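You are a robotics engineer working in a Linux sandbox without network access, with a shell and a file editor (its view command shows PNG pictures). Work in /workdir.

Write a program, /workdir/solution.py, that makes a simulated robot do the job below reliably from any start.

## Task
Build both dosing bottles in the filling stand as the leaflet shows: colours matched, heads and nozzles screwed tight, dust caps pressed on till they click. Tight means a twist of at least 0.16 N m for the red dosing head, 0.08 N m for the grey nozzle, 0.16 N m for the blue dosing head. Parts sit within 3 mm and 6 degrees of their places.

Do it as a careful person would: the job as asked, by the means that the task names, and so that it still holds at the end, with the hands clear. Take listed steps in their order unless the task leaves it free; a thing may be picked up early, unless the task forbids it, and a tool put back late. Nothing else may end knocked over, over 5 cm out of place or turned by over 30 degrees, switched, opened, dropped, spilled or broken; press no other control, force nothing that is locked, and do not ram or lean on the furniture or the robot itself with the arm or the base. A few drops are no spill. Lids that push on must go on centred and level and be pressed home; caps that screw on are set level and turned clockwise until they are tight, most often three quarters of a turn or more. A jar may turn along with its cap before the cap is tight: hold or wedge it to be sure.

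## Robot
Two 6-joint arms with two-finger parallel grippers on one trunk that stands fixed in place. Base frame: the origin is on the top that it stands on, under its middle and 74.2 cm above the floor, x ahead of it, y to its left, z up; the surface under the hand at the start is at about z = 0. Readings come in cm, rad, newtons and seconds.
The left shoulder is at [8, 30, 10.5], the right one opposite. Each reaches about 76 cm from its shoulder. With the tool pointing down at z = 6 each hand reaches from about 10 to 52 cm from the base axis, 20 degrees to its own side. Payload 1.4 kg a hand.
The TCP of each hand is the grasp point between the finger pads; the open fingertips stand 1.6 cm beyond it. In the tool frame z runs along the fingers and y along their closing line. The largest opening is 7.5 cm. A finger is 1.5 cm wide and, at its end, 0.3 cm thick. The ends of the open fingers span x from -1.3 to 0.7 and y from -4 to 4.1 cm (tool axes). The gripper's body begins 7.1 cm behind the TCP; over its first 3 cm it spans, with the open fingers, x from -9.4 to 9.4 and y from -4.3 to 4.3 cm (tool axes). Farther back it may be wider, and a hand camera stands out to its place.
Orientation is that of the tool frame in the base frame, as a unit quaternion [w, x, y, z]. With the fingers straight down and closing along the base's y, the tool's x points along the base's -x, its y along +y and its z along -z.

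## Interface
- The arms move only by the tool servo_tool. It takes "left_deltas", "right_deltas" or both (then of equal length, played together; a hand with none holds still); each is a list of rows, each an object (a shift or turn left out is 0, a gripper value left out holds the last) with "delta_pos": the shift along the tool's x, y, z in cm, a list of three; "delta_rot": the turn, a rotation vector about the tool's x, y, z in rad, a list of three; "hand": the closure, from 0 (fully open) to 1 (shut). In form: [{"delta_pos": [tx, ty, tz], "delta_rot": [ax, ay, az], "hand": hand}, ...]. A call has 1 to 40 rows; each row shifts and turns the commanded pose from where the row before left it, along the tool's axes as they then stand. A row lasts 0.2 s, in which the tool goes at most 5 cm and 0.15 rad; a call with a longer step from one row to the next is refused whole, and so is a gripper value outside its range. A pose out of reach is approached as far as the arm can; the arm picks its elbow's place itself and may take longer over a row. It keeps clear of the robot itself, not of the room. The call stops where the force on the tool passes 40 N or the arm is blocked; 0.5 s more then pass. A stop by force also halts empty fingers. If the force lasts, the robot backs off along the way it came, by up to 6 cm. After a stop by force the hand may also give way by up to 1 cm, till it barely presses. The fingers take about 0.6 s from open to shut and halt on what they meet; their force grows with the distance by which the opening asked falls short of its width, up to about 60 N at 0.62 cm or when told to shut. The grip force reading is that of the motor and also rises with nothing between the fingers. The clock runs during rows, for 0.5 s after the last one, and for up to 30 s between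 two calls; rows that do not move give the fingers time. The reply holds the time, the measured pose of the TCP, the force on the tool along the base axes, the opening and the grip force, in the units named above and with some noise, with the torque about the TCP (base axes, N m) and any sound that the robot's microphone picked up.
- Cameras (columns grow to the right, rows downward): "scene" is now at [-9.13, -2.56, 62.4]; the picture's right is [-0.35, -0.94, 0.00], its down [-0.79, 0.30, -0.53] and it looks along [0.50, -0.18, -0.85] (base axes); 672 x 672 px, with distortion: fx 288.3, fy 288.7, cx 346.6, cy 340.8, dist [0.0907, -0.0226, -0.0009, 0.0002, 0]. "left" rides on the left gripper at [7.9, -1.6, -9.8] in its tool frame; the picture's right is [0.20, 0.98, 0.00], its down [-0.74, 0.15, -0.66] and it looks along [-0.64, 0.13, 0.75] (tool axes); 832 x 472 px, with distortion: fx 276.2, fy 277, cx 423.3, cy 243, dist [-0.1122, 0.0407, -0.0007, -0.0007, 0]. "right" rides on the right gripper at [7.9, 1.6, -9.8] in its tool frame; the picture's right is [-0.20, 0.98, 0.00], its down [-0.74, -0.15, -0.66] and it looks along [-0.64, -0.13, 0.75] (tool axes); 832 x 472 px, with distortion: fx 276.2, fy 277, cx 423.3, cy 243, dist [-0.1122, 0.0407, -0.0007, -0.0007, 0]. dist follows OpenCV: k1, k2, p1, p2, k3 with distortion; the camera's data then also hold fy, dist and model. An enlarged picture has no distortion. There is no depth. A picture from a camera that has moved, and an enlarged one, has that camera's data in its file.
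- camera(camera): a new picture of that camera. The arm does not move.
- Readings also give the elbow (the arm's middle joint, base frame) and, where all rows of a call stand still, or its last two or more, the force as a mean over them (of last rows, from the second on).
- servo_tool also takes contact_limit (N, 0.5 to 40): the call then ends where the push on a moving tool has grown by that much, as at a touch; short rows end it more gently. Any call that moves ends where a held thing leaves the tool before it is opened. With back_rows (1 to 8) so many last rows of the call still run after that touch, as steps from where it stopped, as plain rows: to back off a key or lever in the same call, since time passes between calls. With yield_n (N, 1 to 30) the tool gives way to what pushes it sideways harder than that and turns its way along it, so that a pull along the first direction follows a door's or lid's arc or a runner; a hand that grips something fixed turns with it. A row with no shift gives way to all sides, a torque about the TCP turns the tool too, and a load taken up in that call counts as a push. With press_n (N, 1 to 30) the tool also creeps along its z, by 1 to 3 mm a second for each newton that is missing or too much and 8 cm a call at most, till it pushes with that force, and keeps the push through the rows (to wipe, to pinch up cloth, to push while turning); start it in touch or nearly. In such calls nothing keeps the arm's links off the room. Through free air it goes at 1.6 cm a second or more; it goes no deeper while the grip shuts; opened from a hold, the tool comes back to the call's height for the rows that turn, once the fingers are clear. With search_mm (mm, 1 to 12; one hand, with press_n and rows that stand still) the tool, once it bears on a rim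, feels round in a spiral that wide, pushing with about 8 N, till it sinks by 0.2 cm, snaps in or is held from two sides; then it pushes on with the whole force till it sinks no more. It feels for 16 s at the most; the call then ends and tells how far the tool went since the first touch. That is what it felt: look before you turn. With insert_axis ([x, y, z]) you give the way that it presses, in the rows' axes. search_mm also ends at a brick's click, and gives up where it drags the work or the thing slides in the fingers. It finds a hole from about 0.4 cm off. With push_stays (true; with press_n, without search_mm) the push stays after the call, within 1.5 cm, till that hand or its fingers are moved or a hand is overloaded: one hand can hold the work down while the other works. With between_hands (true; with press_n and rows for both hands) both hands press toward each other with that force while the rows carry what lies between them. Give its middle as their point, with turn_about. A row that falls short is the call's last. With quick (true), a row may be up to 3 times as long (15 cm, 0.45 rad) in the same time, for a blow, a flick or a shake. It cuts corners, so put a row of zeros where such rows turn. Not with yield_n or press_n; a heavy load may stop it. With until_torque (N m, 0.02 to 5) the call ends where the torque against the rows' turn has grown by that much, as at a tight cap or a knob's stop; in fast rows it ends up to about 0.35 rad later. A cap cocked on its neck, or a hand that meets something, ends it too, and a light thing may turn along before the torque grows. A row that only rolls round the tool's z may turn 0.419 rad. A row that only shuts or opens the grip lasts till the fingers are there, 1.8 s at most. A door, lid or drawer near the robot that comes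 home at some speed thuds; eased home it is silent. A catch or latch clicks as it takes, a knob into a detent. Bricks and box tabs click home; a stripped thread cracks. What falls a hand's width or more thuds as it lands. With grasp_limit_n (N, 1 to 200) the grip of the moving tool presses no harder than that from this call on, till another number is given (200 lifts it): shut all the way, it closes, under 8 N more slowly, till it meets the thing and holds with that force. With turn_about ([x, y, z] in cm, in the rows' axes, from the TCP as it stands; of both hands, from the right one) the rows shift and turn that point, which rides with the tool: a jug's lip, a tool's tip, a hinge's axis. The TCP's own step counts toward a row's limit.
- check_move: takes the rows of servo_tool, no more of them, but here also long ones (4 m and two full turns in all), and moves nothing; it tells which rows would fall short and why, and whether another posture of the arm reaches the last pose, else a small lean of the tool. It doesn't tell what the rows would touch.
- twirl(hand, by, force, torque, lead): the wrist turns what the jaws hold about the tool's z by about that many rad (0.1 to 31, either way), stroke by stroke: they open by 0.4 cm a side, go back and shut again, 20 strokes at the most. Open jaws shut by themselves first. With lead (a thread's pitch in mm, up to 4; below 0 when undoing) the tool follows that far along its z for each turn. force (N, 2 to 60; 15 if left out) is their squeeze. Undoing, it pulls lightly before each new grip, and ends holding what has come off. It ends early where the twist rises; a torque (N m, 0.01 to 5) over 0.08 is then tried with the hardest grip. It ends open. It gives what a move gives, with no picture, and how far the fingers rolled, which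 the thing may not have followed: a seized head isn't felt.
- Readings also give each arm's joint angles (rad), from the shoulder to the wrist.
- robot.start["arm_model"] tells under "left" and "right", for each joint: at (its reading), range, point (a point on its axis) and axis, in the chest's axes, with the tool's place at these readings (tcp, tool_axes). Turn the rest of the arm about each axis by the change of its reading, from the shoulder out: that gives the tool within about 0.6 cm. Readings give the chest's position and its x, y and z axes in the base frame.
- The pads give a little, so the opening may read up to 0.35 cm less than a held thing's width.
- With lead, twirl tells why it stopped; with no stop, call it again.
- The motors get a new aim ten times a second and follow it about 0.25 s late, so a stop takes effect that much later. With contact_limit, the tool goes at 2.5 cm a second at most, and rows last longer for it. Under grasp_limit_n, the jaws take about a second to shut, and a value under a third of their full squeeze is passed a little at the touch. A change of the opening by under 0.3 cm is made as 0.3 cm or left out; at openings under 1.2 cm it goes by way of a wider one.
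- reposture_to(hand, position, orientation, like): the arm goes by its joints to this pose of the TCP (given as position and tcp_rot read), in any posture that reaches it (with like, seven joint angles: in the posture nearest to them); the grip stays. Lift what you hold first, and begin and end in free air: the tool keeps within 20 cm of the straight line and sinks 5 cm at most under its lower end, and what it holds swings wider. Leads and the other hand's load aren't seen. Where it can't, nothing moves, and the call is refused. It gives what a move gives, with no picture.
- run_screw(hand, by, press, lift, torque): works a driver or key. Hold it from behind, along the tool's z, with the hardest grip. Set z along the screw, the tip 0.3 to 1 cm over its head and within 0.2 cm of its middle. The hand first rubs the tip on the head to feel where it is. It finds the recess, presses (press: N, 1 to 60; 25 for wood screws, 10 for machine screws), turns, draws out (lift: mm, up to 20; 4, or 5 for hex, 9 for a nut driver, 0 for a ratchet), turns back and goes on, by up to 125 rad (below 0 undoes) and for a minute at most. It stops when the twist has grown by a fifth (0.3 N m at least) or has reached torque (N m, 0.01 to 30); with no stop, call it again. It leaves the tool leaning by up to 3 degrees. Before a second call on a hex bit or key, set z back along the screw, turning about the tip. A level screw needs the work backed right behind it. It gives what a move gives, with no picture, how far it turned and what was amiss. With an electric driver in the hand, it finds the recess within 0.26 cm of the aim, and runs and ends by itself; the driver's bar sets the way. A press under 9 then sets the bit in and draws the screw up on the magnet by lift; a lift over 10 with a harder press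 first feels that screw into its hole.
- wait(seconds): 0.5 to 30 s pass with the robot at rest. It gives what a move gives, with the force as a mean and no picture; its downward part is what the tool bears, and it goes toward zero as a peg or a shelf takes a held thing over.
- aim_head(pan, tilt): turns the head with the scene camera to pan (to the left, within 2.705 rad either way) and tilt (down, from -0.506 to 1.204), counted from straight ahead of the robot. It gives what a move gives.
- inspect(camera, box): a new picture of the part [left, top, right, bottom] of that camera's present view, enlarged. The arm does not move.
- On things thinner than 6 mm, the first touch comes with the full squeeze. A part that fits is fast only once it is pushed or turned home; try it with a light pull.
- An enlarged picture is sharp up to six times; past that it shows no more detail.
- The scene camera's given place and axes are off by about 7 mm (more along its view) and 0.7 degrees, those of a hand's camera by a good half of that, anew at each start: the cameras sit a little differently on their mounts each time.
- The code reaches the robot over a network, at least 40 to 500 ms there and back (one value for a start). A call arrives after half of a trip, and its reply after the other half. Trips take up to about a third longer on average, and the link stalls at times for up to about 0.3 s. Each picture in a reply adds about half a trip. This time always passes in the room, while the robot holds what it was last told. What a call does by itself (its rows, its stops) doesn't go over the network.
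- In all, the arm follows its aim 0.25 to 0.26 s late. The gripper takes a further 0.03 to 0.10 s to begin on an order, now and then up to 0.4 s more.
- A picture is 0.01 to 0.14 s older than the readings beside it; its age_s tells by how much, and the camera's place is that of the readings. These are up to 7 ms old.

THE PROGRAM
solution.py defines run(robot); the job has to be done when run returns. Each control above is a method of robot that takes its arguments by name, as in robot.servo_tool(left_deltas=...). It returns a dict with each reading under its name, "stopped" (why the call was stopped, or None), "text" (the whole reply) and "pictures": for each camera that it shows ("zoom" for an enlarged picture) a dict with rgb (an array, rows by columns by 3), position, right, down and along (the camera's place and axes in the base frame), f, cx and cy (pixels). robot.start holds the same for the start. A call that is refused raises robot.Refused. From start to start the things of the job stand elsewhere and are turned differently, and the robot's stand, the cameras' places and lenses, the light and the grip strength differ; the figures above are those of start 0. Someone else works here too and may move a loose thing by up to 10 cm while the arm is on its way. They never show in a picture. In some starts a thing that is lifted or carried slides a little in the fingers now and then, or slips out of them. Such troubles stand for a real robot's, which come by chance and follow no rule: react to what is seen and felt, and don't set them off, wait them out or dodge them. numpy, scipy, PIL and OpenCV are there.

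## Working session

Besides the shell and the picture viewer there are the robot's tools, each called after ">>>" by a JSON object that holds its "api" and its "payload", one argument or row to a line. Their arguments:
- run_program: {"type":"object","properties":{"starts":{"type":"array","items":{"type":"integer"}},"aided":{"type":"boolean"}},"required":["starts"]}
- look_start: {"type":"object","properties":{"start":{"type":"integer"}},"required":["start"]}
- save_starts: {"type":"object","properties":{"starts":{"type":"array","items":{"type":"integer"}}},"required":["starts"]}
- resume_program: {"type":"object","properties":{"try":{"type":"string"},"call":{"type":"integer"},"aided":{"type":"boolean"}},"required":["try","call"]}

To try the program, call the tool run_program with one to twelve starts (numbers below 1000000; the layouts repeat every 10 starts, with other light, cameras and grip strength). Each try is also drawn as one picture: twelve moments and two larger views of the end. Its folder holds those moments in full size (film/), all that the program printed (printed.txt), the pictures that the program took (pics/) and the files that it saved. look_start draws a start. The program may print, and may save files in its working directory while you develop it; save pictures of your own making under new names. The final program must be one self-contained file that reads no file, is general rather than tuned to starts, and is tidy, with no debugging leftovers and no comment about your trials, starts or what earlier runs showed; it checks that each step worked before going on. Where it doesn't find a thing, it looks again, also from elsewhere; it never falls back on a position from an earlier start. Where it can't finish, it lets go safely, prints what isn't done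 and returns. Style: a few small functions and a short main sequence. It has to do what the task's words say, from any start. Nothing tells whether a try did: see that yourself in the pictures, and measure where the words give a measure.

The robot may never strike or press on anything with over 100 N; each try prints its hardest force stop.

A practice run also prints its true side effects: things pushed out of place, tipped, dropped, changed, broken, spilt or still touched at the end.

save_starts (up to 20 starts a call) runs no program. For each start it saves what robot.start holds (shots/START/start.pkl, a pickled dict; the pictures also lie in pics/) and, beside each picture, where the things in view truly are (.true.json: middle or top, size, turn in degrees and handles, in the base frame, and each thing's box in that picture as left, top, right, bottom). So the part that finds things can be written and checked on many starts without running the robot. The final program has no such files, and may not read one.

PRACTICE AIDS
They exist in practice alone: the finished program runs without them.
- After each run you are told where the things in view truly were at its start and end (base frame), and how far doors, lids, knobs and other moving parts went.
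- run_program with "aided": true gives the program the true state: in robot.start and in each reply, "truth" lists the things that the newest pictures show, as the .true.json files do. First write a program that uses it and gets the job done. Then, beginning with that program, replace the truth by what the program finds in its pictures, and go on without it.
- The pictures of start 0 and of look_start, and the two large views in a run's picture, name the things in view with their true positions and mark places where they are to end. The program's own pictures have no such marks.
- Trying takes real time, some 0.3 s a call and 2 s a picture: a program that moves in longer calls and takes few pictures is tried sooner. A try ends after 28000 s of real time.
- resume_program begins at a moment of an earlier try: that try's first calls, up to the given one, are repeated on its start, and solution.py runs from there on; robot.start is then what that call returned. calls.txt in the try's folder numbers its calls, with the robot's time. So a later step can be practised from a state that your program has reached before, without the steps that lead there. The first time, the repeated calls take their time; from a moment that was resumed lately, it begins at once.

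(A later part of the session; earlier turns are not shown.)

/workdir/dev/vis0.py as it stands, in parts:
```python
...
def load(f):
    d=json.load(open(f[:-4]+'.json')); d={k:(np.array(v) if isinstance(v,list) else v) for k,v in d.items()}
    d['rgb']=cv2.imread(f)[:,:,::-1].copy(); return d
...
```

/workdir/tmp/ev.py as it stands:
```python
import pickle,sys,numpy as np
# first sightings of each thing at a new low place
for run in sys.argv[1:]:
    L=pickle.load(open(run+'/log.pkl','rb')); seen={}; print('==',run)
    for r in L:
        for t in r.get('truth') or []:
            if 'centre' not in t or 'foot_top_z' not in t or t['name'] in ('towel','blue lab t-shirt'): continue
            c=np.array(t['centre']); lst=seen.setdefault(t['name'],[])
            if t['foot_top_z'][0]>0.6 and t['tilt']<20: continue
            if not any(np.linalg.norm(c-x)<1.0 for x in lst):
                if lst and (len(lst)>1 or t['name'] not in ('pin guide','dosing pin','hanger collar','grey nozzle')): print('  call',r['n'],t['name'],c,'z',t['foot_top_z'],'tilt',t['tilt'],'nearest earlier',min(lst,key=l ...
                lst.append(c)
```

>>> {"api": "run_program", "payload": {
  "starts": [110,111,112,113,114,115,116,117,118,119,120,122],
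  "aided": true
}}

```text
start 110: the program ran to its end; ended at 1513 s after 1028 calls; force stops 0; side effects: none; picture: runs/037_start110/film.png
truly, at the start (base frame, cm): filling stand middle [23.2, -17.7, 1.4], turned -76.0 degrees; iron oxide bottle middle [17.3, 16.9, 5.0], turned -91.0 degrees; pin guide middle [10.5, 4.9, 1.5], turned -91.0 degrees; dosing pin middle [17.4, 10.9, 3.0], turned -91.0 degrees; hanger collar middle [10.7, 16.9, 0.8], turned -91.0 degrees; cobalt oxide bottle middle [23.9, -55.3, 5.0], turned -88.0 degrees; pin guide middle [16.9, -43.6, 1.5], turned -88.0 degrees; dosing pin middle [23.9, -49.4, 3.0], turned -88.0 degrees; hanger collar middle [17.3, -55.6, 0.8], turned -88.0 degrees; red dosing head middle [17.1, -1.1, 3.1], turned 89.0 degrees; grey nozzle middle [10.5, -1.1, 1.7], turned 89.0 degrees; red dust cap middle [10.6, 10.9, 2.5], turned 89.0 degrees; blue dosing head middle [23.3, -37.4, 3.1], turned 92.0 degrees; grey nozzle middle [16.7, -37.6, 1.7], turned 92.0 degrees; blue dust cap middle [17.1, -49.6, 2.5], turned 92.0 degrees; towel middle [32.5, 38.2, 1.7], its own corners [[28.6, 30.9, 0.1], [24.9, 40.5, 0.1], [29.6, 52.8, 0.1], [45.9, 35.1, 0.1]], 34% lying open
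truly, at the end (base frame, cm): filling stand middle [23.2, -17.7, 1.4], turned -77.0 degrees; iron oxide bottle middle [21.9, -12.2, 5.4], turned -78.0 degrees; hanger collar middle [22.0, -12.2, 11.2], turned 11.0 degrees; cobalt oxide bottle middle [24.5, -23.2, 5.4], turned 67.0 degrees; hanger collar middle [24.6, -23.2, 11.2], turned -143.0 degrees; red dosing head middle [21.9, -12.2, 11.5], turned 109.0 degrees; red dust cap middle [21.9, -12.2, 13.8], turned 55.0 degrees; blue dosing head middle [24.5, -23.2, 11.5], turned -130.0 degrees; blue dust cap middle [24.5, -23.2, 13.8], turned 177.0 degrees; beige head tray middle [20.4, -46.4, 1.0], turned -88.0 degrees; towel middle [32.5, 38.2, 1.7], its own corners [[28.6, 30.9, 0.1], [24.9, 40.5, 0.1], [29.6, 52.8, 0.1], [45.9, 35.1, 0.1]], 34% lying open; grey head tray middle [14.0, 7.9, 1.0], turned -91.0 degrees

start 111: the program ran to its end; ended at 1934 s after 1146 calls; force stops 0; side effects: none; picture: runs/037_start111/film.png
truly, at the start (base frame, cm): filling stand middle [17.4, 1.5, 1.4], turned -111.0 degrees; iron oxide bottle middle [23.7, 38.0, 5.0], turned -87.0 degrees; pin guide middle [17.8, 25.6, 1.5], turned -87.0 degrees; dosing pin middle [24.3, 32.0, 3.0], turned -87.0 degrees; hanger collar middle [17.1, 37.6, 0.8], turned -87.0 degrees; cobalt oxide bottle middle [22.3, -34.3, 5.0], turned -90.0 degrees; pin guide middle [15.7, -22.2, 1.5], turned -90.0 degrees; dosing pin middle [22.5, -28.3, 3.0], turned -90.0 degrees; red dosing head middle [24.7, 20.0, 3.1], turned 93.0 degrees; grey nozzle middle [18.2, 19.7, 1.7], turned 93.0 degrees; red dust cap middle [17.5, 31.6, 2.5], turned 93.0 degrees; blue dosing head middle [22.4, -16.3, 3.1], turned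 90.0 degrees; grey nozzle middle [15.8, -16.2, 1.7], turned 90.0 degrees; blue dust cap middle [15.7, -28.2, 2.5], turned 90.0 degrees; grey head tray middle [21.0, 28.8, 1.0], turned -87.0 degrees; beige head tray middle [19.1, -25.2, 1.0], turned -90.0 degrees
truly, at the end (base frame, cm): filling stand middle [17.4, 1.5, 1.4], turned -111.0 degrees; iron oxide bottle middle [19.4, 6.7, 5.4], turned -110.0 degrees; hanger collar middle [19.4, 6.6, 11.2], turned 32.0 degrees; cobalt oxide bottle middle [15.5, -3.7, 5.4], turned 10.0 degrees; hanger collar middle [15.5, -3.7, 11.2], turned -62.0 degrees; red dosing head middle [19.4, 6.7, 11.5], turned 121.0 degrees; red dust cap middle [19.4, 6.7, 13.8], turned -4.0 degrees; blue dosing head middle [15.5, -3.7, 11.5], turned 118.0 degrees; grey nozzle middle [15.5, -3.7, 14.3], turned 22.0 degrees; blue dust cap middle [15.5, -3.7, 13.8], turned 180.0 degrees; grey head tray middle [21.0, 28.8, 1.0], turned -87.0 degrees; towel middle [32.5, 58.2, 1.7], its own corners [[28.6, 50.9, 0.1], [24.9, 60.5, 0.1], [29.6, 72.8, 0.1], [45.9, 55.1, 0.1]], 34% lying open; beige head tray middle [19.1, -25.3, 1.0], turned -90.0 degrees; blue lab t-shirt middle [23.5, -77.1, 3.9], its own corners (two of the hem, then the upper outer ends) [[37.1, -81.5, 0.0], [23.5, -78.9, -0.1], [32.1, -69.4, 0.1], [30.5, -85.0, -0.1]], the middle of its top edge [9.5, -76.2, 0.7], 13% lying open

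start 112: the program ran to its end; ended at 1799 s after 1041 calls; force stops 0; side effects: none; picture: runs/037_start112/film.png
truly, at the start (base frame, cm): filling stand middle [23.7, -39.5, 1.4], turned -78.0 degrees; iron oxide bottle middle [21.8, -2.6, 5.0], turned -85.0 degrees; pin guide middle [16.3, -15.1, 1.5], turned -85.0 degrees; dosing pin middle [22.5, -8.5, 3.0], turned -85.0 degrees; hanger collar middle [15.2, -3.2, 0.8], turned -85.0 degrees; cobalt oxide bottle middle [18.9, -76.1, 5.0], turned -93.0 degrees; pin guide middle [12.9, -63.8, 1.5], turned -93.0 degrees; dosing pin middle [19.4, -70.2, 3.0], turned -93.0 degrees; hanger collar middle [12.3, -75.8, 0.8], turned -93.0 degrees; red dosing head middle [23.4, -20.5, 3.1], turned 95.0 degrees; grey nozzle middle [16.8, -21.1, 1.7], turned 95.0 degrees; red dust cap middle [15.8, -9.1, 2.5], turned 95.0 degrees; blue dosing head middle [19.8, -58.2, 3.1], turned 87.0 degrees; grey nozzle middle [13.2, -57.8, 1.7], turned 87.0 degrees; blue dust cap middle [12.6, -69.8, 2.5], turned 87.0 degrees; towel middle [32.5, 18.2, 1.7], its own corners [[28.6, 10.9, 0.1], [24.9, 20.5, 0.1], [29.6, 32.8, 0.1], [45.9, 15.1, 0.1]], 34% lying open
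truly, at the end (base frame, cm): filling stand middle [23.7, -39.5, 1.4], turned -78.0 degrees; iron oxide bottle middle [22.5, -34.0, 5.4], turned -109.0 degrees; hanger collar middle [22.5, -34.0, 11.2], turned 73.0 degrees; cobalt oxide bottle middle [24.9, -44.9, 5.4], turned 0.0 degrees; hanger collar middle [25.0, -45.0, 11.2], turned -180.0 degrees; red dosing head middle [22.5, -34.0, 11.5], turned 93.0 degrees; red dust cap middle [22.5, -34.0, 13.8], turned 18.0 degrees; blue dosing head middle [24.9, -44.9, 11.5], turned 168.0 degrees; blue dust cap middle [24.9, -44.9, 13.8], turned 129.0 degrees; beige head tray middle [16.2, -67.0, 1.0], turned -93.0 degrees; dosing bottle leaflet middle [47.5, -32.4, 13.3], turned -93.0 degrees; towel middle [32.5, 18.2, 1.7], its own corners [[28.6, 10.9, 0.1], [24.9, 20.5, 0.1], [29.6, 32.8, 0.1], [45.9, 15.1, 0.1]], 34% lying open; grey head tray middle [19.4, -11.8, 1.0], turned -85.0 degrees

start 113: the program ran to its end; ended at 1681 s after 968 calls; force stops 0; side effects: none; picture: runs/037_start113/film.png
truly, at the start (base frame, cm): filling stand middle [21.6, -38.4, 1.4], turned -122.0 degrees; iron oxide bottle middle [21.0, -2.6, 5.0], turned -84.0 degrees; pin guide middle [15.6, -15.2, 1.5], turned -84.0 degrees; dosing pin middle [21.8, -8.6, 3.0], turned -84.0 degrees; hanger collar middle [14.5, -3.3, 0.8], turned -84.0 degrees; cobalt oxide bottle middle [19.0, -75.0, 5.0], turned -103.0 degrees; pin guide middle [15.2, -61.8, 1.5], turned -103.0 degrees; dosing pin middle [20.5, -69.2, 3.0], turned -103.0 degrees; hanger collar middle [12.6, -73.5, 0.8], turned -103.0 degrees; red dosing head middle [22.8, -20.6, 3.1], turned 96.0 degrees; grey nozzle middle [16.2, -21.2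, 1.7], turned 96.0 degrees; red dust cap middle [15.0, -9.3, 2.5], turned 96.0 degrees; blue dosing head middle [23.0, -57.4, 3.1], turned 77.0 degrees; grey nozzle middle [16.5, -55.9, 1.7], turned 77.0 degrees; blue dust cap middle [13.9, -67.7, 2.5], turned 77.0 degrees; dosing bottle leaflet middle [44.6, -28.7, 13.3], turned -90.0 degrees
truly, at the end (base frame, cm): filling stand middle [21.6, -38.4, 1.4], turned -122.0 degrees; iron oxide bottle middle [24.6, -33.6, 5.4], turned -55.0 degrees; hanger collar middle [24.6, -33.6, 11.2], turned 73.0 degrees; cobalt oxide bottle middle [18.7, -43.1, 5.4], turned -20.0 degrees; hanger collar middle [18.7, -43.1, 11.2], turned -177.0 degrees; red dosing head middle [24.6, -33.6, 11.5], turned 156.0 degrees; red dust cap middle [24.6, -33.6, 13.8], turned 21.0 degrees; blue dosing head middle [18.7, -43.1, 11.5], turned 162.0 degrees; blue dust cap middle [18.7, -43.1, 13.8], turned 110.0 degrees; beige head tray middle [17.9, -65.5, 1.0], turned -103.0 degrees; dosing bottle leaflet middle [44.6, -28.7, 13.3], turned -90.0 degrees; grey head tray middle [18.7, -11.9, 1.0], turned -84.0 degrees; towel middle [32.5, 18.2, 1.7], its own corners [[28.6, 10.9, 0.1], [24.9, 20.5, 0.1], [29.6, 32.8, 0.1], [45.9, 15.1, 0.1]], 34% lying open

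start 114: the program ran to its end; ended at 1733 s after 973 calls; force stops 0; side effects: none; picture: runs/037_start114/film.png
truly, at the start (base frame, cm): filling stand middle [19.5, -36.3, 1.4], turned -101.0 degrees; iron oxide bottle middle [20.8, -1.9, 5.0], turned -89.0 degrees; pin guide middle [14.5, -14.0, 1.5], turned -89.0 degrees; dosing pin middle [21.2, -7.9, 3.0], turned -89.0 degrees; hanger collar middle [14.2, -2.0, 0.8], turned -89.0 degrees; cobalt oxide bottle middle [18.2, -74.8, 5.0], turned -97.0 degrees; pin guide middle [13.1, -62.1, 1.5], turned -97.0 degrees; dosing pin middle [19.1, -68.9, 3.0], turned -97.0 degrees; hanger collar middle [11.6, -74.0, 0.8], turned -97.0 degrees; red dosing head middle [21.3, -19.9, 3.1], turned 91.0 degrees; grey nozzle middle [14.7, -20.0, 1.7], turned 91.0 degrees; red dust cap middle [14.4, -8.0, 2.5], turned 91.0 degrees; blue dosing head middle [20.4, -57.0, 3.1], turned 83.0 degrees; grey nozzle middle [13.8, -56.1, 1.7], turned 83.0 degrees; blue dust cap middle [12.4, -68.0, 2.5], turned 83.0 degrees; towel middle [32.5, 18.2, 1.7], its own corners [[28.6, 10.9, 0.1], [24.9, 20.5, 0.1], [29.6, 32.8, 0.1], [45.9, 15.1, 0.1]], 34% lying open
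truly, at the end (base frame, cm): filling stand middle [19.5, -36.3, 1.4], turned -101.0 degrees; iron oxide bottle middle [20.6, -30.8, 5.4], turned -86.0 degrees; hanger collar middle [20.6, -30.7, 11.2], turned 65.0 degrees; cobalt oxide bottle middle [18.4, -41.8, 5.4], turned 86.0 degrees; hanger collar middle [18.3, -41.9, 11.2], turned -171.0 degrees; red dosing head middle [20.6, -30.8, 11.5], turned 164.0 degrees; red dust cap middle [20.6, -30.8, 13.8], turned 14.0 degrees; blue dosing head middle [18.4, -41.8, 11.5], turned -134.0 degrees; blue dust cap middle [18.4, -41.8, 13.8], turned 117.0 degrees; beige head tray middle [16.1, -65.5, 1.0], turned -97.0 degrees; dosing bottle leaflet middle [43.9, -40.9, 13.3], turned -97.0 degrees; towel middle [32.5, 18.2, 1.7], its own corners [[28.6, 10.9, 0.1], [24.9, 20.5, 0.1], [29.6, 32.8, 0.1], [45.9, 15.1, 0.1]], 34% lying open; grey head tray middle [17.9, -11.0, 1.0], turned -89.0 degrees

start 115: the program ran to its end; ended at 1448 s after 955 calls; force stops 0; side effects: none; picture: runs/037_start115/film.png
truly, at the start (base frame, cm): filling stand middle [23.9, -30.3, 1.4], turned -94.0 degrees; iron oxide bottle middle [17.3, 8.0, 5.0], turned -87.0 degrees; pin guide middle [11.3, -4.3, 1.5], turned -87.0 degrees; dosing pin middle [17.8, 2.0, 3.0], turned -87.0 degrees; hanger collar middle [10.7, 7.7, 0.8], turned -87.0 degrees; cobalt oxide bottle middle [21.8, -65.8, 5.0], turned -97.0 degrees; pin guide middle [16.6, -53.2, 1.5], turned -97.0 degrees; dosing pin middle [22.7, -59.9, 3.0], turned -97.0 degrees; hanger collar middle [15.3, -65.1, 0.8], turned -97.0 degrees; red dosing head middle [18.2, -10.0, 3.1], turned 93.0 degrees; grey nozzle middle [11.6, -10.3, 1.7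], turned 93.0 degrees; red dust cap middle [11.0, 1.7, 2.5], turned 93.0 degrees; blue dosing head middle [23.9, -48.0, 3.1], turned 83.0 degrees; grey nozzle middle [17.3, -47.2, 1.7], turned 83.0 degrees; blue dust cap middle [16.0, -59.1, 2.5], turned 83.0 degrees; towel middle [32.5, 28.2, 1.7], its own corners [[28.6, 20.9, 0.1], [24.9, 30.5, 0.1], [29.6, 42.8, 0.1], [45.9, 25.1, 0.1]], 34% lying open
truly, at the end (base frame, cm): filling stand middle [23.9, -30.3, 1.4], turned -94.0 degrees; iron oxide bottle middle [24.3, -24.7, 5.4], turned 7.0 degrees; hanger collar middle [24.3, -24.7, 11.2], turned 92.0 degrees; cobalt oxide bottle middle [23.5, -35.9, 5.4], turned 54.0 degrees; hanger collar middle [23.5, -35.9, 11.2], turned -159.0 degrees; red dosing head middle [24.3, -24.7, 11.5], turned -159.0 degrees; red dust cap middle [24.3, -24.7, 13.8], turned 27.0 degrees; blue dosing head middle [23.5, -35.9, 11.5], turned -148.0 degrees; blue dust cap middle [23.5, -35.9, 13.8], turned 136.0 degrees; beige head tray middle [19.7, -56.5, 1.0], turned -97.0 degrees; towel middle [32.5, 28.2, 1.7], its own corners [[28.6, 20.9, 0.1], [24.9, 30.5, 0.1], [29.6, 42.8, 0.1], [45.9, 25.1, 0.1]], 34% lying open; dosing bottle leaflet middle [46.8, -36.5, 13.3], turned -90.0 degrees

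start 116: the program ran to its end; ended at 1543 s after 962 calls; force stops 0; side effects: none; picture: runs/037_start116/film.png
truly, at the start (base frame, cm): filling stand middle [23.3, -28.9, 1.4], turned -91.0 degrees; iron oxide bottle middle [23.7, 5.9, 5.0], turned -98.0 degrees; pin guide middle [15.5, -5.1, 1.5], turned -98.0 degrees; dosing pin middle [23.1, -0.1, 3.0], turned -98.0 degrees; hanger collar middle [17.2, 6.8, 0.8], turned -98.0 degrees; cobalt oxide bottle middle [21.1, -63.5, 5.0], turned -88.0 degrees; pin guide middle [14.0, -51.8, 1.5], turned -88.0 degrees; dosing pin middle [21.0, -57.5, 3.0], turned -88.0 degrees; hanger collar middle [14.5, -63.8, 0.8], turned -88.0 degrees; red dosing head middle [21.2, -11.9, 3.1], turned 82.0 degrees; grey nozzle middle [14.6, -11.0, 1.7], turned 82.0 degrees; red dust cap middle [16.4, 0.9, 2.5], turned 82.0 degrees; blue dosing head middle [20.4, -45.5, 3.1], turned 92.0 degrees; grey nozzle middle [13.8, -45.8, 1.7], turned 92.0 degrees; blue dust cap middle [14.2, -57.8, 2.5], turned 92.0 degrees; towel middle [32.5, 28.2, 1.7], its own corners [[28.6, 20.9, 0.1], [24.9, 30.5, 0.1], [29.6, 42.8, 0.1], [45.9, 25.1, 0.1]], 34% lying open
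truly, at the end (base frame, cm): filling stand middle [23.3, -28.9, 1.4], turned -92.0 degrees; iron oxide bottle middle [23.5, -23.4, 5.4], turned -76.0 degrees; hanger collar middle [23.6, -23.4, 11.2], turned 144.0 degrees; cobalt oxide bottle middle [23.2, -34.5, 5.4], turned -118.0 degrees; hanger collar middle [23.2, -34.5, 11.2], turned 164.0 degrees; red dosing head middle [23.5, -23.4, 11.5], turned 116.0 degrees; red dust cap middle [23.5, -23.4, 13.8], turned 32.0 degrees; blue dosing head middle [23.2, -34.5, 11.5], turned 57.0 degrees; blue dust cap middle [23.2, -34.5, 13.8], turned 152.0 degrees; beige head tray middle [17.5, -54.6, 1.0], turned -88.0 degrees; towel middle [32.5, 28.2, 1.7], its own corners [[28.6, 20.9, 0.1], [24.9, 30.5, 0.1], [29.6, 42.8, 0.1], [45.9, 25.1, 0.1]], 34% lying open; dosing bottle leaflet middle [45.4, -25.2, 13.3], turned -98.0 degrees

start 117: the program ran to its end; ended at 1586 s after 952 calls; force stops 0; side effects: none; picture: runs/037_start117/film.png
truly, at the start (base frame, cm): filling stand middle [22.5, -39.4, 1.4], turned -88.0 degrees; iron oxide bottle middle [23.1, -1.9, 5.0], turned -87.0 degrees; pin guide middle [17.1, -14.2, 1.5], turned -87.0 degrees; dosing pin middle [23.6, -7.9, 3.0], turned -87.0 degrees; hanger collar middle [16.5, -2.2, 0.8], turned -87.0 degrees; cobalt oxide bottle middle [24.3, -73.6, 5.0], turned -88.0 degrees; pin guide middle [17.2, -61.9, 1.5], turned -88.0 degrees; dosing pin middle [24.3, -67.6, 3.0], turned -88.0 degrees; hanger collar middle [17.7, -73.9, 0.8], turned -88.0 degrees; red dosing head middle [24.0, -19.9, 3.1], turned 93.0 degrees; grey nozzle middle [17.4, -20.2, 1.7], turned 93.0 degrees; red dust cap middle [16.8, -8.2, 2.5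], turned 93.0 degrees; blue dosing head middle [23.6, -55.7, 3.1], turned 92.0 degrees; grey nozzle middle [17.0, -55.9, 1.7], turned 92.0 degrees; blue dust cap middle [17.5, -67.9, 2.5], turned 92.0 degrees; dosing bottle leaflet middle [50.3, -33.5, 13.3], turned -88.0 degrees
truly, at the end (base frame, cm): filling stand middle [22.5, -39.4, 1.4], turned -89.0 degrees; iron oxide bottle middle [22.4, -33.7, 5.4], turned -113.0 degrees; hanger collar middle [22.4, -33.8, 11.2], turned 75.0 degrees; cobalt oxide bottle middle [22.5, -45.0, 5.4], turned -80.0 degrees; hanger collar middle [22.6, -45.0, 11.2], turned -161.0 degrees; red dosing head middle [22.4, -33.7, 11.5], turned 111.0 degrees; red dust cap middle [22.4, -33.7, 13.8], turned 17.0 degrees; blue dosing head middle [22.5, -45.0, 11.5], turned 75.0 degrees; blue dust cap middle [22.5, -45.0, 13.8], turned 123.0 degrees; beige head tray middle [20.7, -64.8, 1.0], turned -88.0 degrees; towel middle [32.5, 18.2, 1.7], its own corners [[28.6, 10.9, 0.1], [24.9, 20.5, 0.1], [29.6, 32.8, 0.1], [45.9, 15.1, 0.1]], 34% lying open; dosing bottle leaflet middle [50.3, -33.5, 13.3], turned -88.0 degrees; grey head tray middle [20.3, -11.1, 1.0], turned -87.0 degrees

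start 118: the program ran to its end; ended at 1420 s after 928 calls; force stops 0; side effects: none; picture: runs/037_start118/film.png
truly, at the start (base frame, cm): filling stand middle [20.1, -37.6, 1.4], turned -85.0 degrees; iron oxide bottle middle [20.0, -1.3, 5.0], turned -84.0 degrees; pin guide middle [14.6, -13.9, 1.5], turned -84.0 degrees; dosing pin middle [20.8, -7.2, 3.0], turned -84.0 degrees; hanger collar middle [13.4, -1.9, 0.8], turned -84.0 degrees; cobalt oxide bottle middle [16.6, -72.2, 5.0], turned -90.0 degrees; pin guide middle [9.9, -60.3, 1.5], turned -90.0 degrees; dosing pin middle [16.7, -66.2, 3.0], turned -90.0 degrees; hanger collar middle [10.0, -72.3, 0.8], turned -90.0 degrees; red dosing head middle [21.8, -19.2, 3.1], turned 96.0 degrees; grey nozzle middle [15.2, -19.8, 1.7], turned 96.0 degrees; red dust cap middle [14.0, -7.9, 2.5], turned 96.0 degrees; blue dosing head middle [16.4, -54.2, 3.1], turned 90.0 degrees; grey nozzle middle [9.8, -54.3, 1.7], turned 90.0 degrees; blue dust cap middle [9.9, -66.3, 2.5], turned 90.0 degrees; dosing bottle leaflet middle [46.6, -31.8, 13.3], turned -100.0 degrees
truly, at the end (base frame, cm): filling stand middle [20.1, -37.6, 1.4], turned -85.0 degrees; iron oxide bottle middle [19.7, -32.0, 5.4], turned -117.0 degrees; hanger collar middle [19.7, -32.0, 11.2], turned 86.0 degrees; cobalt oxide bottle middle [20.6, -43.3, 5.4], turned 8.0 degrees; hanger collar middle [20.6, -43.3, 11.2], turned -163.0 degrees; red dosing head middle [19.7, -32.0, 11.5], turned 121.0 degrees; red dust cap middle [19.7, -32.0, 13.8], turned 17.0 degrees; blue dosing head middle [20.6, -43.3, 11.5], turned 179.0 degrees; blue dust cap middle [20.6, -43.3, 13.8], turned 131.0 degrees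; beige head tray middle [13.3, -63.3, 1.0], turned -90.0 degrees; dosing bottle leaflet middle [46.6, -31.8, 13.3], turned -100.0 degrees; towel middle [32.5, 18.2, 1.7], its own corners [[28.6, 10.9, 0.1], [24.9, 20.5, 0.1], [29.6, 32.8, 0.1], [45.9, 15.1, 0.1]], 34% lying open; grey head tray middle [17.7, -10.5, 1.0], turned -84.0 degrees

start 119: the program ran to its end; ended at 1409 s after 937 calls; force stops 0; side effects: none; picture: runs/037_start119/film.png
truly, at the start (base frame, cm): filling stand middle [24.2, -36.5, 1.4], turned -115.0 degrees; iron oxide bottle middle [21.0, -1.9, 5.0], turned -88.0 degrees; pin guide middle [14.7, -14.0, 1.5], turned -88.0 degrees; dosing pin middle [21.4, -7.9, 3.0], turned -88.0 degrees; hanger collar middle [14.4, -2.0, 0.8], turned -88.0 degrees; cobalt oxide bottle middle [18.6, -74.9, 5.0], turned -102.0 degrees; pin guide middle [14.6, -61.8, 1.5], turned -102.0 degrees; dosing pin middle [20.0, -69.0, 3.0], turned -102.0 degrees; hanger collar middle [12.2, -73.5, 0.8], turned -102.0 degrees; red dosing head middle [21.5, -19.8, 3.1], turned 92.0 degrees; grey nozzle middle [14.9, -20.0, 1.7], turned 92.0 degrees; red dust cap middle [14.6, -8.0, 2.5], turned 92.0 degrees; blue dosing head middle [22.3, -57.2, 3.1], turned 78.0 degrees; grey nozzle middle [15.8, -55.9, 1.7], turned 78.0 degrees; blue dust cap middle [13.4, -67.7, 2.5], turned 78.0 degrees; dosing bottle leaflet middle [46.4, -32.1, 13.3], turned -93.0 degrees
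truly, at the end (base frame, cm): filling stand middle [24.1, -36.5, 1.4], turned -115.0 degrees; iron oxide bottle middle [26.6, -31.5, 5.4], turned -15.0 degrees; hanger collar middle [26.6, -31.5, 11.2], turned 111.0 degrees; cobalt oxide bottle middle [21.8, -41.7, 5.4], turned 75.0 degrees; hanger collar middle [21.8, -41.7, 11.2], turned -139.0 degrees; red dosing head middle [26.6, -31.5, 11.5], turned -151.0 degrees; red dust cap middle [26.6, -31.5, 13.8], turned 14.0 degrees; blue dosing head middle [21.8, -41.7, 11.5], turned -121.0 degrees; blue dust cap middle [21.8, -41.7, 13.8], turned 119.0 degrees; beige head tray middle [17.3, -65.4, 1.0], turned -102.0 degrees; dosing bottle leaflet middle [46.4, -32.1, 13.3], turned -93.0 degrees; towel middle [32.5, 18.2, 1.7], its own corners [[28.6, 10.9, 0.1], [24.9, 20.5, 0.1], [29.6, 32.8, 0.1], [45.9, 15.1, 0.1]], 34% lying open; grey head tray middle [18.0, -11.0, 1.0], turned -88.0 degrees

start 120: the program ran to its end; ended at 1322 s after 937 calls; force stops 0; side effects: none; picture: runs/037_start120/film.png
truly, at the start (base frame, cm): filling stand middle [23.2, -17.7, 1.4], turned -76.0 degrees; iron oxide bottle middle [17.3, 16.9, 5.0], turned -91.0 degrees; pin guide middle [10.5, 4.9, 1.5], turned -91.0 degrees; dosing pin middle [17.4, 10.9, 3.0], turned -91.0 degrees; hanger collar middle [10.7, 16.9, 0.8], turned -91.0 degrees; cobalt oxide bottle middle [23.9, -55.3, 5.0], turned -88.0 degrees; pin guide middle [16.9, -43.6, 1.5], turned -88.0 degrees; dosing pin middle [23.9, -49.4, 3.0], turned -88.0 degrees; hanger collar middle [17.3, -55.6, 0.8], turned -88.0 degrees; red dosing head middle [17.1, -1.1, 3.1], turned 89.0 degrees; grey nozzle middle [10.5, -1.1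, 1.7], turned 89.0 degrees; red dust cap middle [10.6, 10.9, 2.5], turned 89.0 degrees; blue dosing head middle [23.3, -37.4, 3.1], turned 92.0 degrees; grey nozzle middle [16.7, -37.6, 1.7], turned 92.0 degrees; blue dust cap middle [17.1, -49.6, 2.5], turned 92.0 degrees; towel middle [32.5, 38.2, 1.7], its own corners [[28.6, 30.9, 0.1], [24.9, 40.5, 0.1], [29.6, 52.8, 0.1], [45.9, 35.1, 0.1]], 34% lying open
truly, at the end (base frame, cm): filling stand middle [23.2, -17.7, 1.4], turned -76.0 degrees; iron oxide bottle middle [22.0, -12.2, 5.4], turned -7.0 degrees; hanger collar middle [21.9, -12.3, 11.2], turned 74.0 degrees; cobalt oxide bottle middle [24.5, -23.2, 5.4], turned 147.0 degrees; hanger collar middle [24.5, -23.2, 11.2], turned -108.0 degrees; red dosing head middle [22.0, -12.2, 11.5], turned 178.0 degrees; red dust cap middle [10.6, 10.9, 2.5], turned 89.0 degrees; blue dosing head middle [24.5, -23.2, 11.5], turned -52.0 degrees; grey nozzle middle [24.5, -23.2, 14.3], turned 73.0 degrees; blue dust cap middle [17.1, -49.6, 2.5], turned 92.0 degrees; grey head tray middle [14.0, 7.9, 1.0], turned -91.0 degrees; towel middle [32.5, 38.2, 1.7], its own corners [[28.6, 30.9, 0.1], [24.9, 40.5, 0.1], [29.6, 52.8, 0.1], [45.9, 35.1, 0.1]], 34% lying open; dosing bottle leaflet middle [48.3, -10.8, 13.3], turned -66.0 degrees
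gave up the right arm stopped short (out of reach)

start 122: the program ran to its end; ended at 1689 s after 993 calls; force stops 0; side effects: none; picture: runs/037_start122/film.png
truly, at the start (base frame, cm): filling stand middle [23.7, -39.5, 1.4], turned -78.0 degrees; iron oxide bottle middle [21.8, -2.6, 5.0], turned -85.0 degrees; pin guide middle [16.3, -15.1, 1.5], turned -85.0 degrees; dosing pin middle [22.5, -8.5, 3.0], turned -85.0 degrees; hanger collar middle [15.2, -3.2, 0.8], turned -85.0 degrees; cobalt oxide bottle middle [18.9, -76.1, 5.0], turned -93.0 degrees; pin guide middle [12.9, -63.8, 1.5], turned -93.0 degrees; dosing pin middle [19.4, -70.2, 3.0], turned -93.0 degrees; hanger collar middle [12.3, -75.8, 0.8], turned -93.0 degrees; red dosing head middle [23.4, -20.5, 3.1], turned 95.0 degrees; grey nozzle middle [16.8, -21.1, 1.7], turned 95.0 degrees; red dust cap middle [15.8, -9.1, 2.5], turned 95.0 degrees; blue dosing head middle [19.8, -58.2, 3.1], turned 87.0 degrees; grey nozzle middle [13.2, -57.8, 1.7], turned 87.0 degrees; blue dust cap middle [12.6, -69.8, 2.5], turned 87.0 degrees; towel middle [32.5, 18.2, 1.7], its own corners [[28.6, 10.9, 0.1], [24.9, 20.5, 0.1], [29.6, 32.8, 0.1], [45.9, 15.1, 0.1]], 34% lying open
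truly, at the end (base frame, cm): filling stand middle [23.7, -39.5, 1.4], turned -78.0 degrees; iron oxide bottle middle [22.5, -34.0, 5.4], turned -70.0 degrees; hanger collar middle [22.6, -34.0, 11.2], turned 75.0 degrees; cobalt oxide bottle middle [24.8, -45.1, 5.4], turned -21.0 degrees; hanger collar middle [24.8, -45.1, 11.2], turned -154.0 degrees; red dosing head middle [22.5, -34.0, 11.5], turned 156.0 degrees; red dust cap middle [22.5, -34.0, 13.8], turned 18.0 degrees; blue dosing head middle [24.8, -45.1, 11.5], turned 149.0 degrees; blue dust cap middle [24.8, -45.1, 13.8], turned 128.0 degrees; beige head tray middle [16.1, -67.0, 1.0], turned -93.0 degrees; dosing bottle leaflet middle [47.5, -32.4, 13.3], turned -93.0 degrees; towel middle [32.5, 18.2, 1.7], its own corners [[28.6, 10.9, 0.1], [24.9, 20.5, 0.1], [29.6, 32.8, 0.1], [45.9, 15.1, 0.1]], 34% lying open; grey head tray middle [19.4, -11.8, 1.0], turned -85.0 degrees
```

```bash
cd /workdir; for r in runs/037_start*; do echo == $r; grep -E "!!|NOT SEATED|is_seated False" $r/log.txt | grep -v "heard snap\|TROUBLE in pick\|TROUBLE in mount" | cut -c1-190; done; python3 tmp/ev.py runs/037_start* | grep -v leaflet | tr '\n' '~' | sed 's/~==/\n==/g' | tr '~' '\n'
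```

```text
== runs/037_start110
== runs/037_start111
== runs/037_start112
== runs/037_start113
== runs/037_start114
== runs/037_start115
== runs/037_start116
== runs/037_start117
== runs/037_start118
== runs/037_start119
 743 1106.8    is_seated False | bottle d[ 0.14 -0.06] z0.8 t0 y-15.0; guide d[ 0.14 -0.06] z9.0 t0 y-17.0; pin d[ 0.14 -0.06] z8.6 t0 y-10.0; collar d[ 0.14 -0.06] z10.8 t0 y111.0; head d[ 
 743 1106.8 NOT SEATED
== runs/037_start120
   !! call 930 right hand out of reach, approached as far as the arm can row 25 (row 25: the arm would meet the other arm; short by 0.4 cm and 0.017 rad)
 930 1315.8 !! TROUBLE in glide the right arm stopped short (out of reach)
   !! call 937 right hand out of reach, approached as far as the arm can row 2 (row 2: the arm would meet the other arm; short by 0.8 cm and 0.0 rad)
 937 1321.7 !! TROUBLE in glide the right arm stopped short (out of reach)
 937 1321.7 !! TROUBLE in survey the right arm stopped short (out of reach)
 937 1321.7 !! GAVE UP the right arm stopped short (out of reach)
== runs/037_start122
 913 1566.5    is_seated False | bottle d[-0.06 -0.15] z0.8 t0 y-21.0; guide d[-0.06 -0.15] z9.0 t0 y-19.0; pin d[-0.06 -0.15] z8.6 t0 y-23.0; collar d[-0.06 -0.15] z10.8 t0 y-154.0; head d[
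 913 1566.5 NOT SEATED
== runs/037_start110
== runs/037_start111
== runs/037_start112
  call 210 red dosing head [ 20.3 -15.3   3.1] z [0.4, 5.8] tilt 0 nearest earlier [ 23.4 -20.5   3.1]
== runs/037_start113
  call 110 blue dosing head [ 19.2 -63.    3.1] z [0.4, 5.8] tilt 0 nearest earlier [ 23.  -57.4   3.1]
== runs/037_start114
== runs/037_start115
== runs/037_start116
== runs/037_start117
== runs/037_start118
== runs/037_start119
== runs/037_start120
== runs/037_start122
```

```bash
cd /workdir && grep -E "survey|>> mount|sight None.*head|choose_grip" runs/037_start112/log.txt | cut -c1-200 | head -24; python3 - <<'EOF'
import pickle
for run,name in (('112','red dosing head'),('113','blue dosing head')):
    L=pickle.load(open(f'runs/037_start{run}/log.pkl','rb')); last=None
    for r in L:
        for t in r.get('truth') or []:
            if t['name']==name and t['centre']!=last and t['centre'][2]<4: print(run,r['n'],t['centre']); last=t['centre']
EOF
```

```text
 105  193.1    survey bottle [20.9 -2. ] head [ 22.7 -20.1] cap [14.8 -8.7] guide [ 15.4 -14.7] collar [14.2 -2.6] nozzle [ 16.  -20.7] pin [21.6 -8. ]
 120  228.4    survey bottle [ 18.8 -76.2] head [ 19.7 -57.8] cap [ 12.4 -69.8] guide [ 12.7 -63.7] collar [ 12.4 -75.7] nozzle [ 12.9 -57.6] pin [ 19.3 -70. ]
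 122  236.8 >> mount red bottle
 123  236.8    choose_grip [0.18 0.  ]
 160  292.5 >> mount blue bottle
 161  292.5    choose_grip [0.18 0.  ]
 205  356.4 >> mount red guide
 207  356.4    choose_grip [ 0.18 -0.25]
 234  406.3    survey head [ 19.4 -15. ] cap [14.7 -8.8] guide [ 15.3 -14.8] collar [14.3 -3. ] nozzle [ 16.  -20.8] pin [21.5 -8.2]
 234  406.3 >> mount red guide
 235  406.3    choose_grip [ 0.32 -1.  ]
 270  455.5 >> mount blue guide
 271  455.5    choose_grip [0.18 0.  ]
 310  508.2 >> mount red pin
 311  508.2    choose_grip [0.18 0.  ]
 345  560.4 >> mount blue pin
 346  560.4    choose_grip [0.18 0.  ]
 383  613.2 >> mount red head
 384  613.2    choose_grip [0.18 0.  ]
 388  622.4    sight None [ 19.47 -14.89   0.4 ] tcp [ 19.15 -15.11   9.23] F [ 0.1 -0.1  0.4] Mz 0.02 open 5.86 | head d[-0.3  -0.13] z0.4 t0 y88.0
 392  628.0    sight None [ 19.45 -14.91   0.39] tcp [ 19.12 -15.     3.01] F [0.2 0.5 1.2] Mz 0.00 open 5.86 | head d[-0.28 -0.1 ] z0.4 t0 y88.0
 492  820.9 >> mount blue head
 493  820.9    choose_grip [0.18 0.  ]
 497  829.3    sight None [ 19.44 -57.77   0.39] tcp [ 19.34 -57.66   9.23] F [-0.4  0.   1.6] Mz 0.00 open 5.88 | head d[ 0.12 -0.14] z0.4 t0 y87.0
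112 11 [23.4, -20.5, 3.1]
112 210 [20.3, -15.3, 3.1]
112 224 [20.4, -15.3, 3.1]
113 11 [23.0, -57.4, 3.1]
113 110 [19.2, -63.0, 3.1]
```

```bash
cd /workdir && awk '$1>=920' runs/037_start120/log.txt | cut -c1-200; grep -A1 -B2 "is_seated False" runs/037_start119/log.txt runs/037_start122/log.txt | cut -c1-330
```

```text
 920 1299.9    glide 9 miss [ 0.03 -0.02 -0.01] tcp [ 24.16 -21.43  14.78] F [-1.7  1.   6.6] Mz 0.18 open 2.18
 921 1302.3    glide 13 miss [-0.08 -0.08 -0.01] tcp [ 24.05 -21.45  14.77] F [ 2.7  0.3 14.2] Mz 0.22 open 2.18
 922 1304.7    glide 13 miss [-0.16 -0.11 -0.07] tcp [ 24.   -21.46  14.7 ] F [ 1.9 -0.4 12.8] Mz 0.26 open 2.14
 925 1308.8    glide  miss [-0.21 -0.04 -0.04] tcp [ 23.88 -21.46  17.72] F [ 0.   0.9 -0.4] Mz -0.06 open 4.56
 927 1308.8 fit nozzle 0.81 [0.1  0.07 0.16] [ 0.1 -0.6] | collar* 0.67 [ 0.02 -0.01  0.01] [-0.4  0.6] | stand 0.76 | nozzle* 0.00 [0. 0. 0.] [0. 0.] | fingers 0.70 cam [ 0.007  0.034 -0.064  0.    -
 927 1308.8    is_seated True | bottle d[-0.05 -0.09] z0.8 t0 y147.0; guide d[ 0.05 -0.1 ] z9.0 t0 y155.0; pin d[ 0.05 -0.1 ] z8.6 t0 y136.0; collar d[-0.05 -0.09] z10.8 t0 y-108.0; head d[-0.05 -0.09
 927 1308.8 >> photos
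 927 1308.8 >> mount red cap
 927 1308.8 >> pick red cap
 928 1308.8    choose_grip [0.18 0.  ]
 930 1315.8 !! TROUBLE in glide the right arm stopped short (out of reach)
 930 1315.8 !! TROUBLE in pick the right arm stopped short (out of reach)
 930 1315.8 !! TROUBLE in mount the right arm stopped short (out of reach)
 930 1315.8 >> free_hand cap
 934 1319.9    glide  miss [ 0. -0.  0.] tcp [11.63 12.74 11.22] F [0.  2.4 0.3] Mz -0.01 open 5.54
 937 1321.7 !! TROUBLE in glide the right arm stopped short (out of reach)
 937 1321.7 !! TROUBLE in survey the right arm stopped short (out of reach)
 937 1321.7 !! GAVE UP the right arm stopped short (out of reach)
 937 1321.7 cpu 64
runs/037_start119/log.txt- 741 1106.8    glide  miss [-0.06  0.02 -0.15] tcp [ 27.78 -32.23  17.63] F [ 0.4 -0.1 -0.4] Mz -0.01 open 4.59
runs/037_start119/log.txt- 743 1106.8 fit nozzle 0.63 [-0.12 -0.    0.29] [-1.6  0.2] | collar* 0.77 [ 0.01  0.05 -0.01] [-0.9  0.1] | stand 0.67 | collar* 0.67 [0.06 0.01 0.01] [-0.2 -0. ] | fingers 0.73 cam [ 0.005  0.044 -0.013 -0.002  0.001  0.001]
runs/037_start119/log.txt: 743 1106.8    is_seated False | bottle d[ 0.14 -0.06] z0.8 t0 y-15.0; guide d[ 0.14 -0.06] z9.0 t0 y-17.0; pin d[ 0.14 -0.06] z8.6 t0 y-10.0; collar d[ 0.14 -0.06] z10.8 t0 y111.0; head d[ 0.14 -0.06] z8.8 t0 y-151.0; nozzle d[ 0.14 -0.06] z13.0 t0 y-14.0
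runs/037_start119/log.txt- 743 1106.8 NOT SEATED
--
runs/037_start122/log.txt- 911 1566.5    glide  miss [-0.04 -0.02 -0.08] tcp [ 24.47 -44.4   17.72] F [ 0.4 -0.5 -0.5] Mz -0.03 open 4.55
runs/037_start122/log.txt- 913 1566.5 fit nozzle 0.69 [-0.08  0.1   0.28] [1.3 1.6] | collar* 0.78 [0.06 0.03 0.01] [0.6 0.2] | stand 0.45 | nozzle* 0.66 [-0.06  0.14 -0.01] [0.3 0.1] | fingers 1.00 cam [-0.011 -0.007 -0.001 -0.    -0.001 -0.002]
runs/037_start122/log.txt: 913 1566.5    is_seated False | bottle d[-0.06 -0.15] z0.8 t0 y-21.0; guide d[-0.06 -0.15] z9.0 t0 y-19.0; pin d[-0.06 -0.15] z8.6 t0 y-23.0; collar d[-0.06 -0.15] z10.8 t0 y-154.0; head d[-0.06 -0.15] z8.8 t0 y149.0; nozzle d[-0.06 -0.15] z13.0 t0 y17.0
runs/037_start122/log.txt- 913 1566.5 NOT SEATED
```

```bash
cd /workdir && grep -h "TROUBLE in mount" runs/037_start*/log.txt; awk '$1>=205 && $1<=222' runs/037_start112/log.txt | cut -c1-220; awk '$1>=234 && $1<=250' runs/037_start112/log.txt | cut -c1-220
cat > tmp/stats.py <<'EOF'
import sys,re,numpy as np,collections
np.set_printoptions(precision=2,suppress=True,linewidth=200)
R=collections.defaultdict(list); A=collections.defaultdict(list); S=collections.defaultdict(list); T=collections.defaultdict(list); M=collections.defaultdict(list)
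nums=lambda s:[float(x) for x in re.findall(r'-?\d+\.?\d*',s)]
for run in sys.argv[1:]:
    kind=None; prev=''; dips=0; t0=0
    for l in open(run+'/log.txt'):
        if '>> mount' in l: kind=l.split()[-1]; dips=0; t0=float(l.split()[1])
        if ' dip foot' in l: dips+=1
        if 'RESTING' in l: R[kind].append(nums(l.split('up')[1].split(']')[0])+[dips]); 
        if 'RESTING' in l and dips>1: print(run,l.split()[0],kind,'dips',dips)
        if 'is_seated' in l and 'fit' in prev: S[kind].append(nums(prev.split(kind,1)[1].split('|')[0])); T[kind].append(float(l.split()[1])-t0)
        if 'look_at_stack' in l and ' fit ' in prev: M[kind].append([nums(x)[0] if i else nums(x.split(kind,1)[1])[0] for i,x in enumerate(pprev.split('|')[:3])]+nums(pprev.split(kind,1)[1])[1:6])
        pprev=prev; prev=l
for k in R:
    r=np.array(R[k]); s=np.array(S[k]); m=np.array(M[k])
    print(k,len(r),'resting',r.mean(0),'sd',r.std(0)[:3],'time %.0f'%np.mean(T[k])); print('   seated match min %.2f'%s[:,0].min(),'mean',s.mean(0)[1:],'absmax',abs(s).max(0)[1:]); print('   look match min',m.min(0)[:3],'held change absmax',abs(m).max(0)[3:])
EOF
python3 tmp/stats.py runs/037_start*
```

```text
 216  374.4 !! TROUBLE in mount the fingers do not get down beside the guide
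 930 1315.8 !! TROUBLE in mount the right arm stopped short (out of reach)
 205  356.4 fit bottle 0.78 [-0.05 -0.04  0.1 ] [ 0.3 -0.1] | nothing 0.00 [0. 0. 0.] [0. 0.] | stand 0.55 | bottle 0.00 [0. 0. 0.] [0. 0.] | fingers 0.80 cam [-0.035  0.035  0.031 -0.001 -0.002  0.001]
 205  356.4    is_seated True | bottle d[-0.06 -0.05] z0.8 t0 y-57.0
 205  356.4 >> photos
 205  356.4 >> mount red guide
 205  356.4 >> pick red guide
 207  356.4    choose_grip [ 0.18 -0.25]
 209  366.0    glide  miss [-0.24  0.18  0.01] tcp [ 14.99 -14.68   9.17] F [0.  0.3 1. ] Mz 0.02 open 3.70
 211  366.0 fit guide 0.88 [0.08 0.03 0.  ] [-0.  -0.2] | fingers 0.93 cam [ 0.003 -0.002 -0.     0.     0.     0.   ]
 211  366.0    sight None [ 15.42 -14.75   0.4 ] tcp [ 14.99 -14.68   9.16] F [0.  0.3 1. ] Mz 0.02 open 3.70 | guide d[-0.35 -0.16] z0.4 t0 y-85.0
 212  368.6    glide  miss [ 0.11 -0.02  0.1 ] tcp [ 15.32 -14.94   8.26] F [ 0.1 -0.8  0. ] Mz 0.01 open 3.70
 213  371.4    glide  miss [-0.13 -0.08  0.29] tcp [ 15.08 -15.     4.31] F [ 0.5 -0.3  5.9] Mz -0.02 open 3.70
 215  371.4 fit guide 0.89 [ 0.11  0.09 -0.  ] [-0.  -0.1] | fingers 0.82 cam [ 0.001  0.    -0.009  0.     0.     0.   ]
 215  371.4    sight None [ 15.33 -14.77   0.4 ] tcp [ 15.08 -15.     4.32] F [ 0.5 -0.3  5.9] Mz -0.02 open 3.70 | guide d[-0.26 -0.14] z0.4 t0 y-85.0
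 216  374.4    glide  miss [-0.01 -0.08  0.76] tcp [ 15.11 -15.01   4.28] F [-1.9  0.5 10.9] Mz -0.02 open 3.70
 216  374.4 !! TROUBLE in pick the fingers do not get down beside the guide
 216  374.4 !! TROUBLE in mount the fingers do not get down beside the guide
 216  374.4 >> free_hand guide
 219  380.0    glide  miss [ 0.11 -0.08 -0.05] tcp [ 15.22 -15.1    8.71] F [-0.6  1.  -1.1] Mz -0.03 open 3.70
 222  385.0    glide  miss [-0.03  0.03 -0.09] tcp [ 17.17 -12.    14.74] F [-1.  -0.4 -1.7] Mz -0.07 open 7.50
 234  406.3    survey head [ 19.4 -15. ] cap [14.7 -8.8] guide [ 15.3 -14.8] collar [14.3 -3. ] nozzle [ 16.  -20.8] pin [21.5 -8.2]
 234  406.3 >> mount red guide
 234  406.3 >> pick red guide
 235  406.3    choose_grip [ 0.32 -1.  ]
 237  414.6    glide  miss [-0.03  0.05  0.07] tcp [ 14.89 -14.7    9.23] F [0.8 0.2 1.1] Mz 0.06 open 3.70
 239  414.6 fit guide 0.86 [0.06 0.04 0.01] [-0.1 -0.2] | fingers 0.95 cam [-0.004 -0.008  0.004  0.    -0.    -0.   ]
 239  414.6    sight None [ 15.4  -14.73   0.41] tcp [ 14.89 -14.7    9.22] F [0.8 0.2 1.1] Mz 0.06 open 3.70 | guide d[-0.34 -0.18] z0.4 t0 y-85.0
 240  417.1    glide  miss [ 0.01 -0.02  0.01] tcp [ 14.99 -14.73   8.23] F [0.1 0.9 1. ] Mz 0.01 open 3.70
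 241  419.9    glide  miss [-0.01  0.14  0.02] tcp [ 14.97 -14.57   4.  ] F [-0.1  0.2  0.8] Mz -0.01 open 3.70
 243  419.9 fit guide 0.78 [ 0.13 -0.05 -0.  ] [-0.2 -0. ] | fingers 0.91 cam [ 0.001  0.004 -0.014  0.     0.     0.001]
 243  419.9    sight None [ 15.33 -14.78   0.4 ] tcp [ 14.96 -14.56   4.02] F [-0.1  0.2  0.8] Mz -0.01 open 3.70 | guide d[-0.27 -0.13] z0.4 t0 y-85.0
 244  422.7    glide  miss [ 0.06 -0.02  0.01] tcp [ 14.97 -14.78   3.49] F [0.6 0.8 1.2] Mz -0.02 open 3.70
 245  423.7    settle miss [ 0.06 -0.02  0.02]
 246  425.9    grip tcp [ 14.96 -14.78   3.5 ] F [0.6 1.1 0.9] Mz -0.01 open 1.28
 247  428.1    glide  miss [ 0.    0.05 -0.17] tcp [ 14.96 -14.73   5.83] F [0.1 0.1 0.1] Mz 0.01 open 1.28 foot 2.74
 247  428.1 >> insert red guide
 250  435.8    glide  miss [-0.05 -0.03 -0.05] tcp [ 21.32 -33.66  14.32] F [0.8 1.1 0.9] Mz -0.03 open 1.28 foot 11.23
runs/037_start110 287 guide dips 2
runs/037_start111 399 guide dips 3
runs/037_start113 242 guide dips 2
runs/037_start114 963 cap dips 2
runs/037_start115 162 bottle dips 2
runs/037_start115 283 guide dips 2
runs/037_start116 288 guide dips 3
runs/037_start119 248 guide dips 3
runs/037_start119 295 guide dips 2
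runs/037_start120 175 bottle dips 2
runs/037_start122 251 guide dips 2
runs/037_start122 303 guide dips 2
bottle 24 resting [-0.05 -0.03  0.02  1.08] sd [0.02 0.03 0.02] time 54
   seated match min 0.57 mean [-0.01 -0.05  0.07  0.35 -0.04] absmax [0.11 0.09 0.17 0.6  0.3 ]
   look match min [0.69 0.   0.58] held change absmax [0.13 0.05 0.31 0.5  0.7 ]
guide 24 resting [ 0.08 -0.02 -0.09  1.5 ] sd [0.07 0.03 0.06] time 52
   seated match min 0.85 mean [ 0.02 -0.01 -0.07  0.07  0.03] absmax [0.09 0.09 0.11 0.3  0.5 ]
   look match min [0.8  0.63 0.66] held change absmax [0.07 0.02 0.08 0.3  1.3 ]
pin 24 resting [-0.   -0.01 -0.07  1.  ] sd [0.02 0.03 0.03] time 47
   seated match min 0.49 mean [ 0.01 -0.03 -0.1  -0.15 -0.1 ] absmax [0.11 0.11 0.2  4.   2.6 ]
   look match min [0.83 0.65 0.41] held change absmax [0.07 0.05 0.11 1.4  0.7 ]
head 24 resting [ 0.06 -0.02 -0.06  1.  ] sd [0.02 0.01 0.03] time 178
   seated match min 0.66 mean [ 0.03  0.08 -0.01 -0.32  0.21] absmax [0.12 0.19 0.1  0.9  0.8 ]
   look match min [0.72 0.57 0.31] held change absmax [0.06 0.01 0.05 0.3  0.5 ]
collar 24 resting [-0.05 -0.01  0.01  1.  ] sd [0.03 0.03 0.02] time 51
   seated match min 0.80 mean [ 0.02  0.05 -0.   -0.21  0.01] absmax [0.18 0.15 0.06 0.7  0.3 ]
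   look match min [0.8  0.55 0.57] held change absmax [0.14 0.01 0.06 0.2  0.6 ]
nozzle 24 resting [-0.02 -0.01 -0.05  1.  ] sd [0.03 0.03 0.02] time 231
   seated match min 0.60 mean [-0.03  0.03  0.14 -0.5   0.37] absmax [0.16 0.12 0.29 3.1  2.6 ]
   look match min [0.69 0.3  0.24] held change absmax [0.05 0.03 0.07 0.7  0.3 ]
cap 22 resting [ 0.    0.01 -0.01  1.05] sd [0.03 0.04 0.02] time 56
   seated match min 0.88 mean [ 0.02  0.1  -0.02 -0.39  0.09] absmax [0.16 0.2  0.11 0.9  0.5 ]
   look match min [0.86 0.44 0.26] held change absmax [0.04 0.02 0.07 0.4  0.5 ]
```

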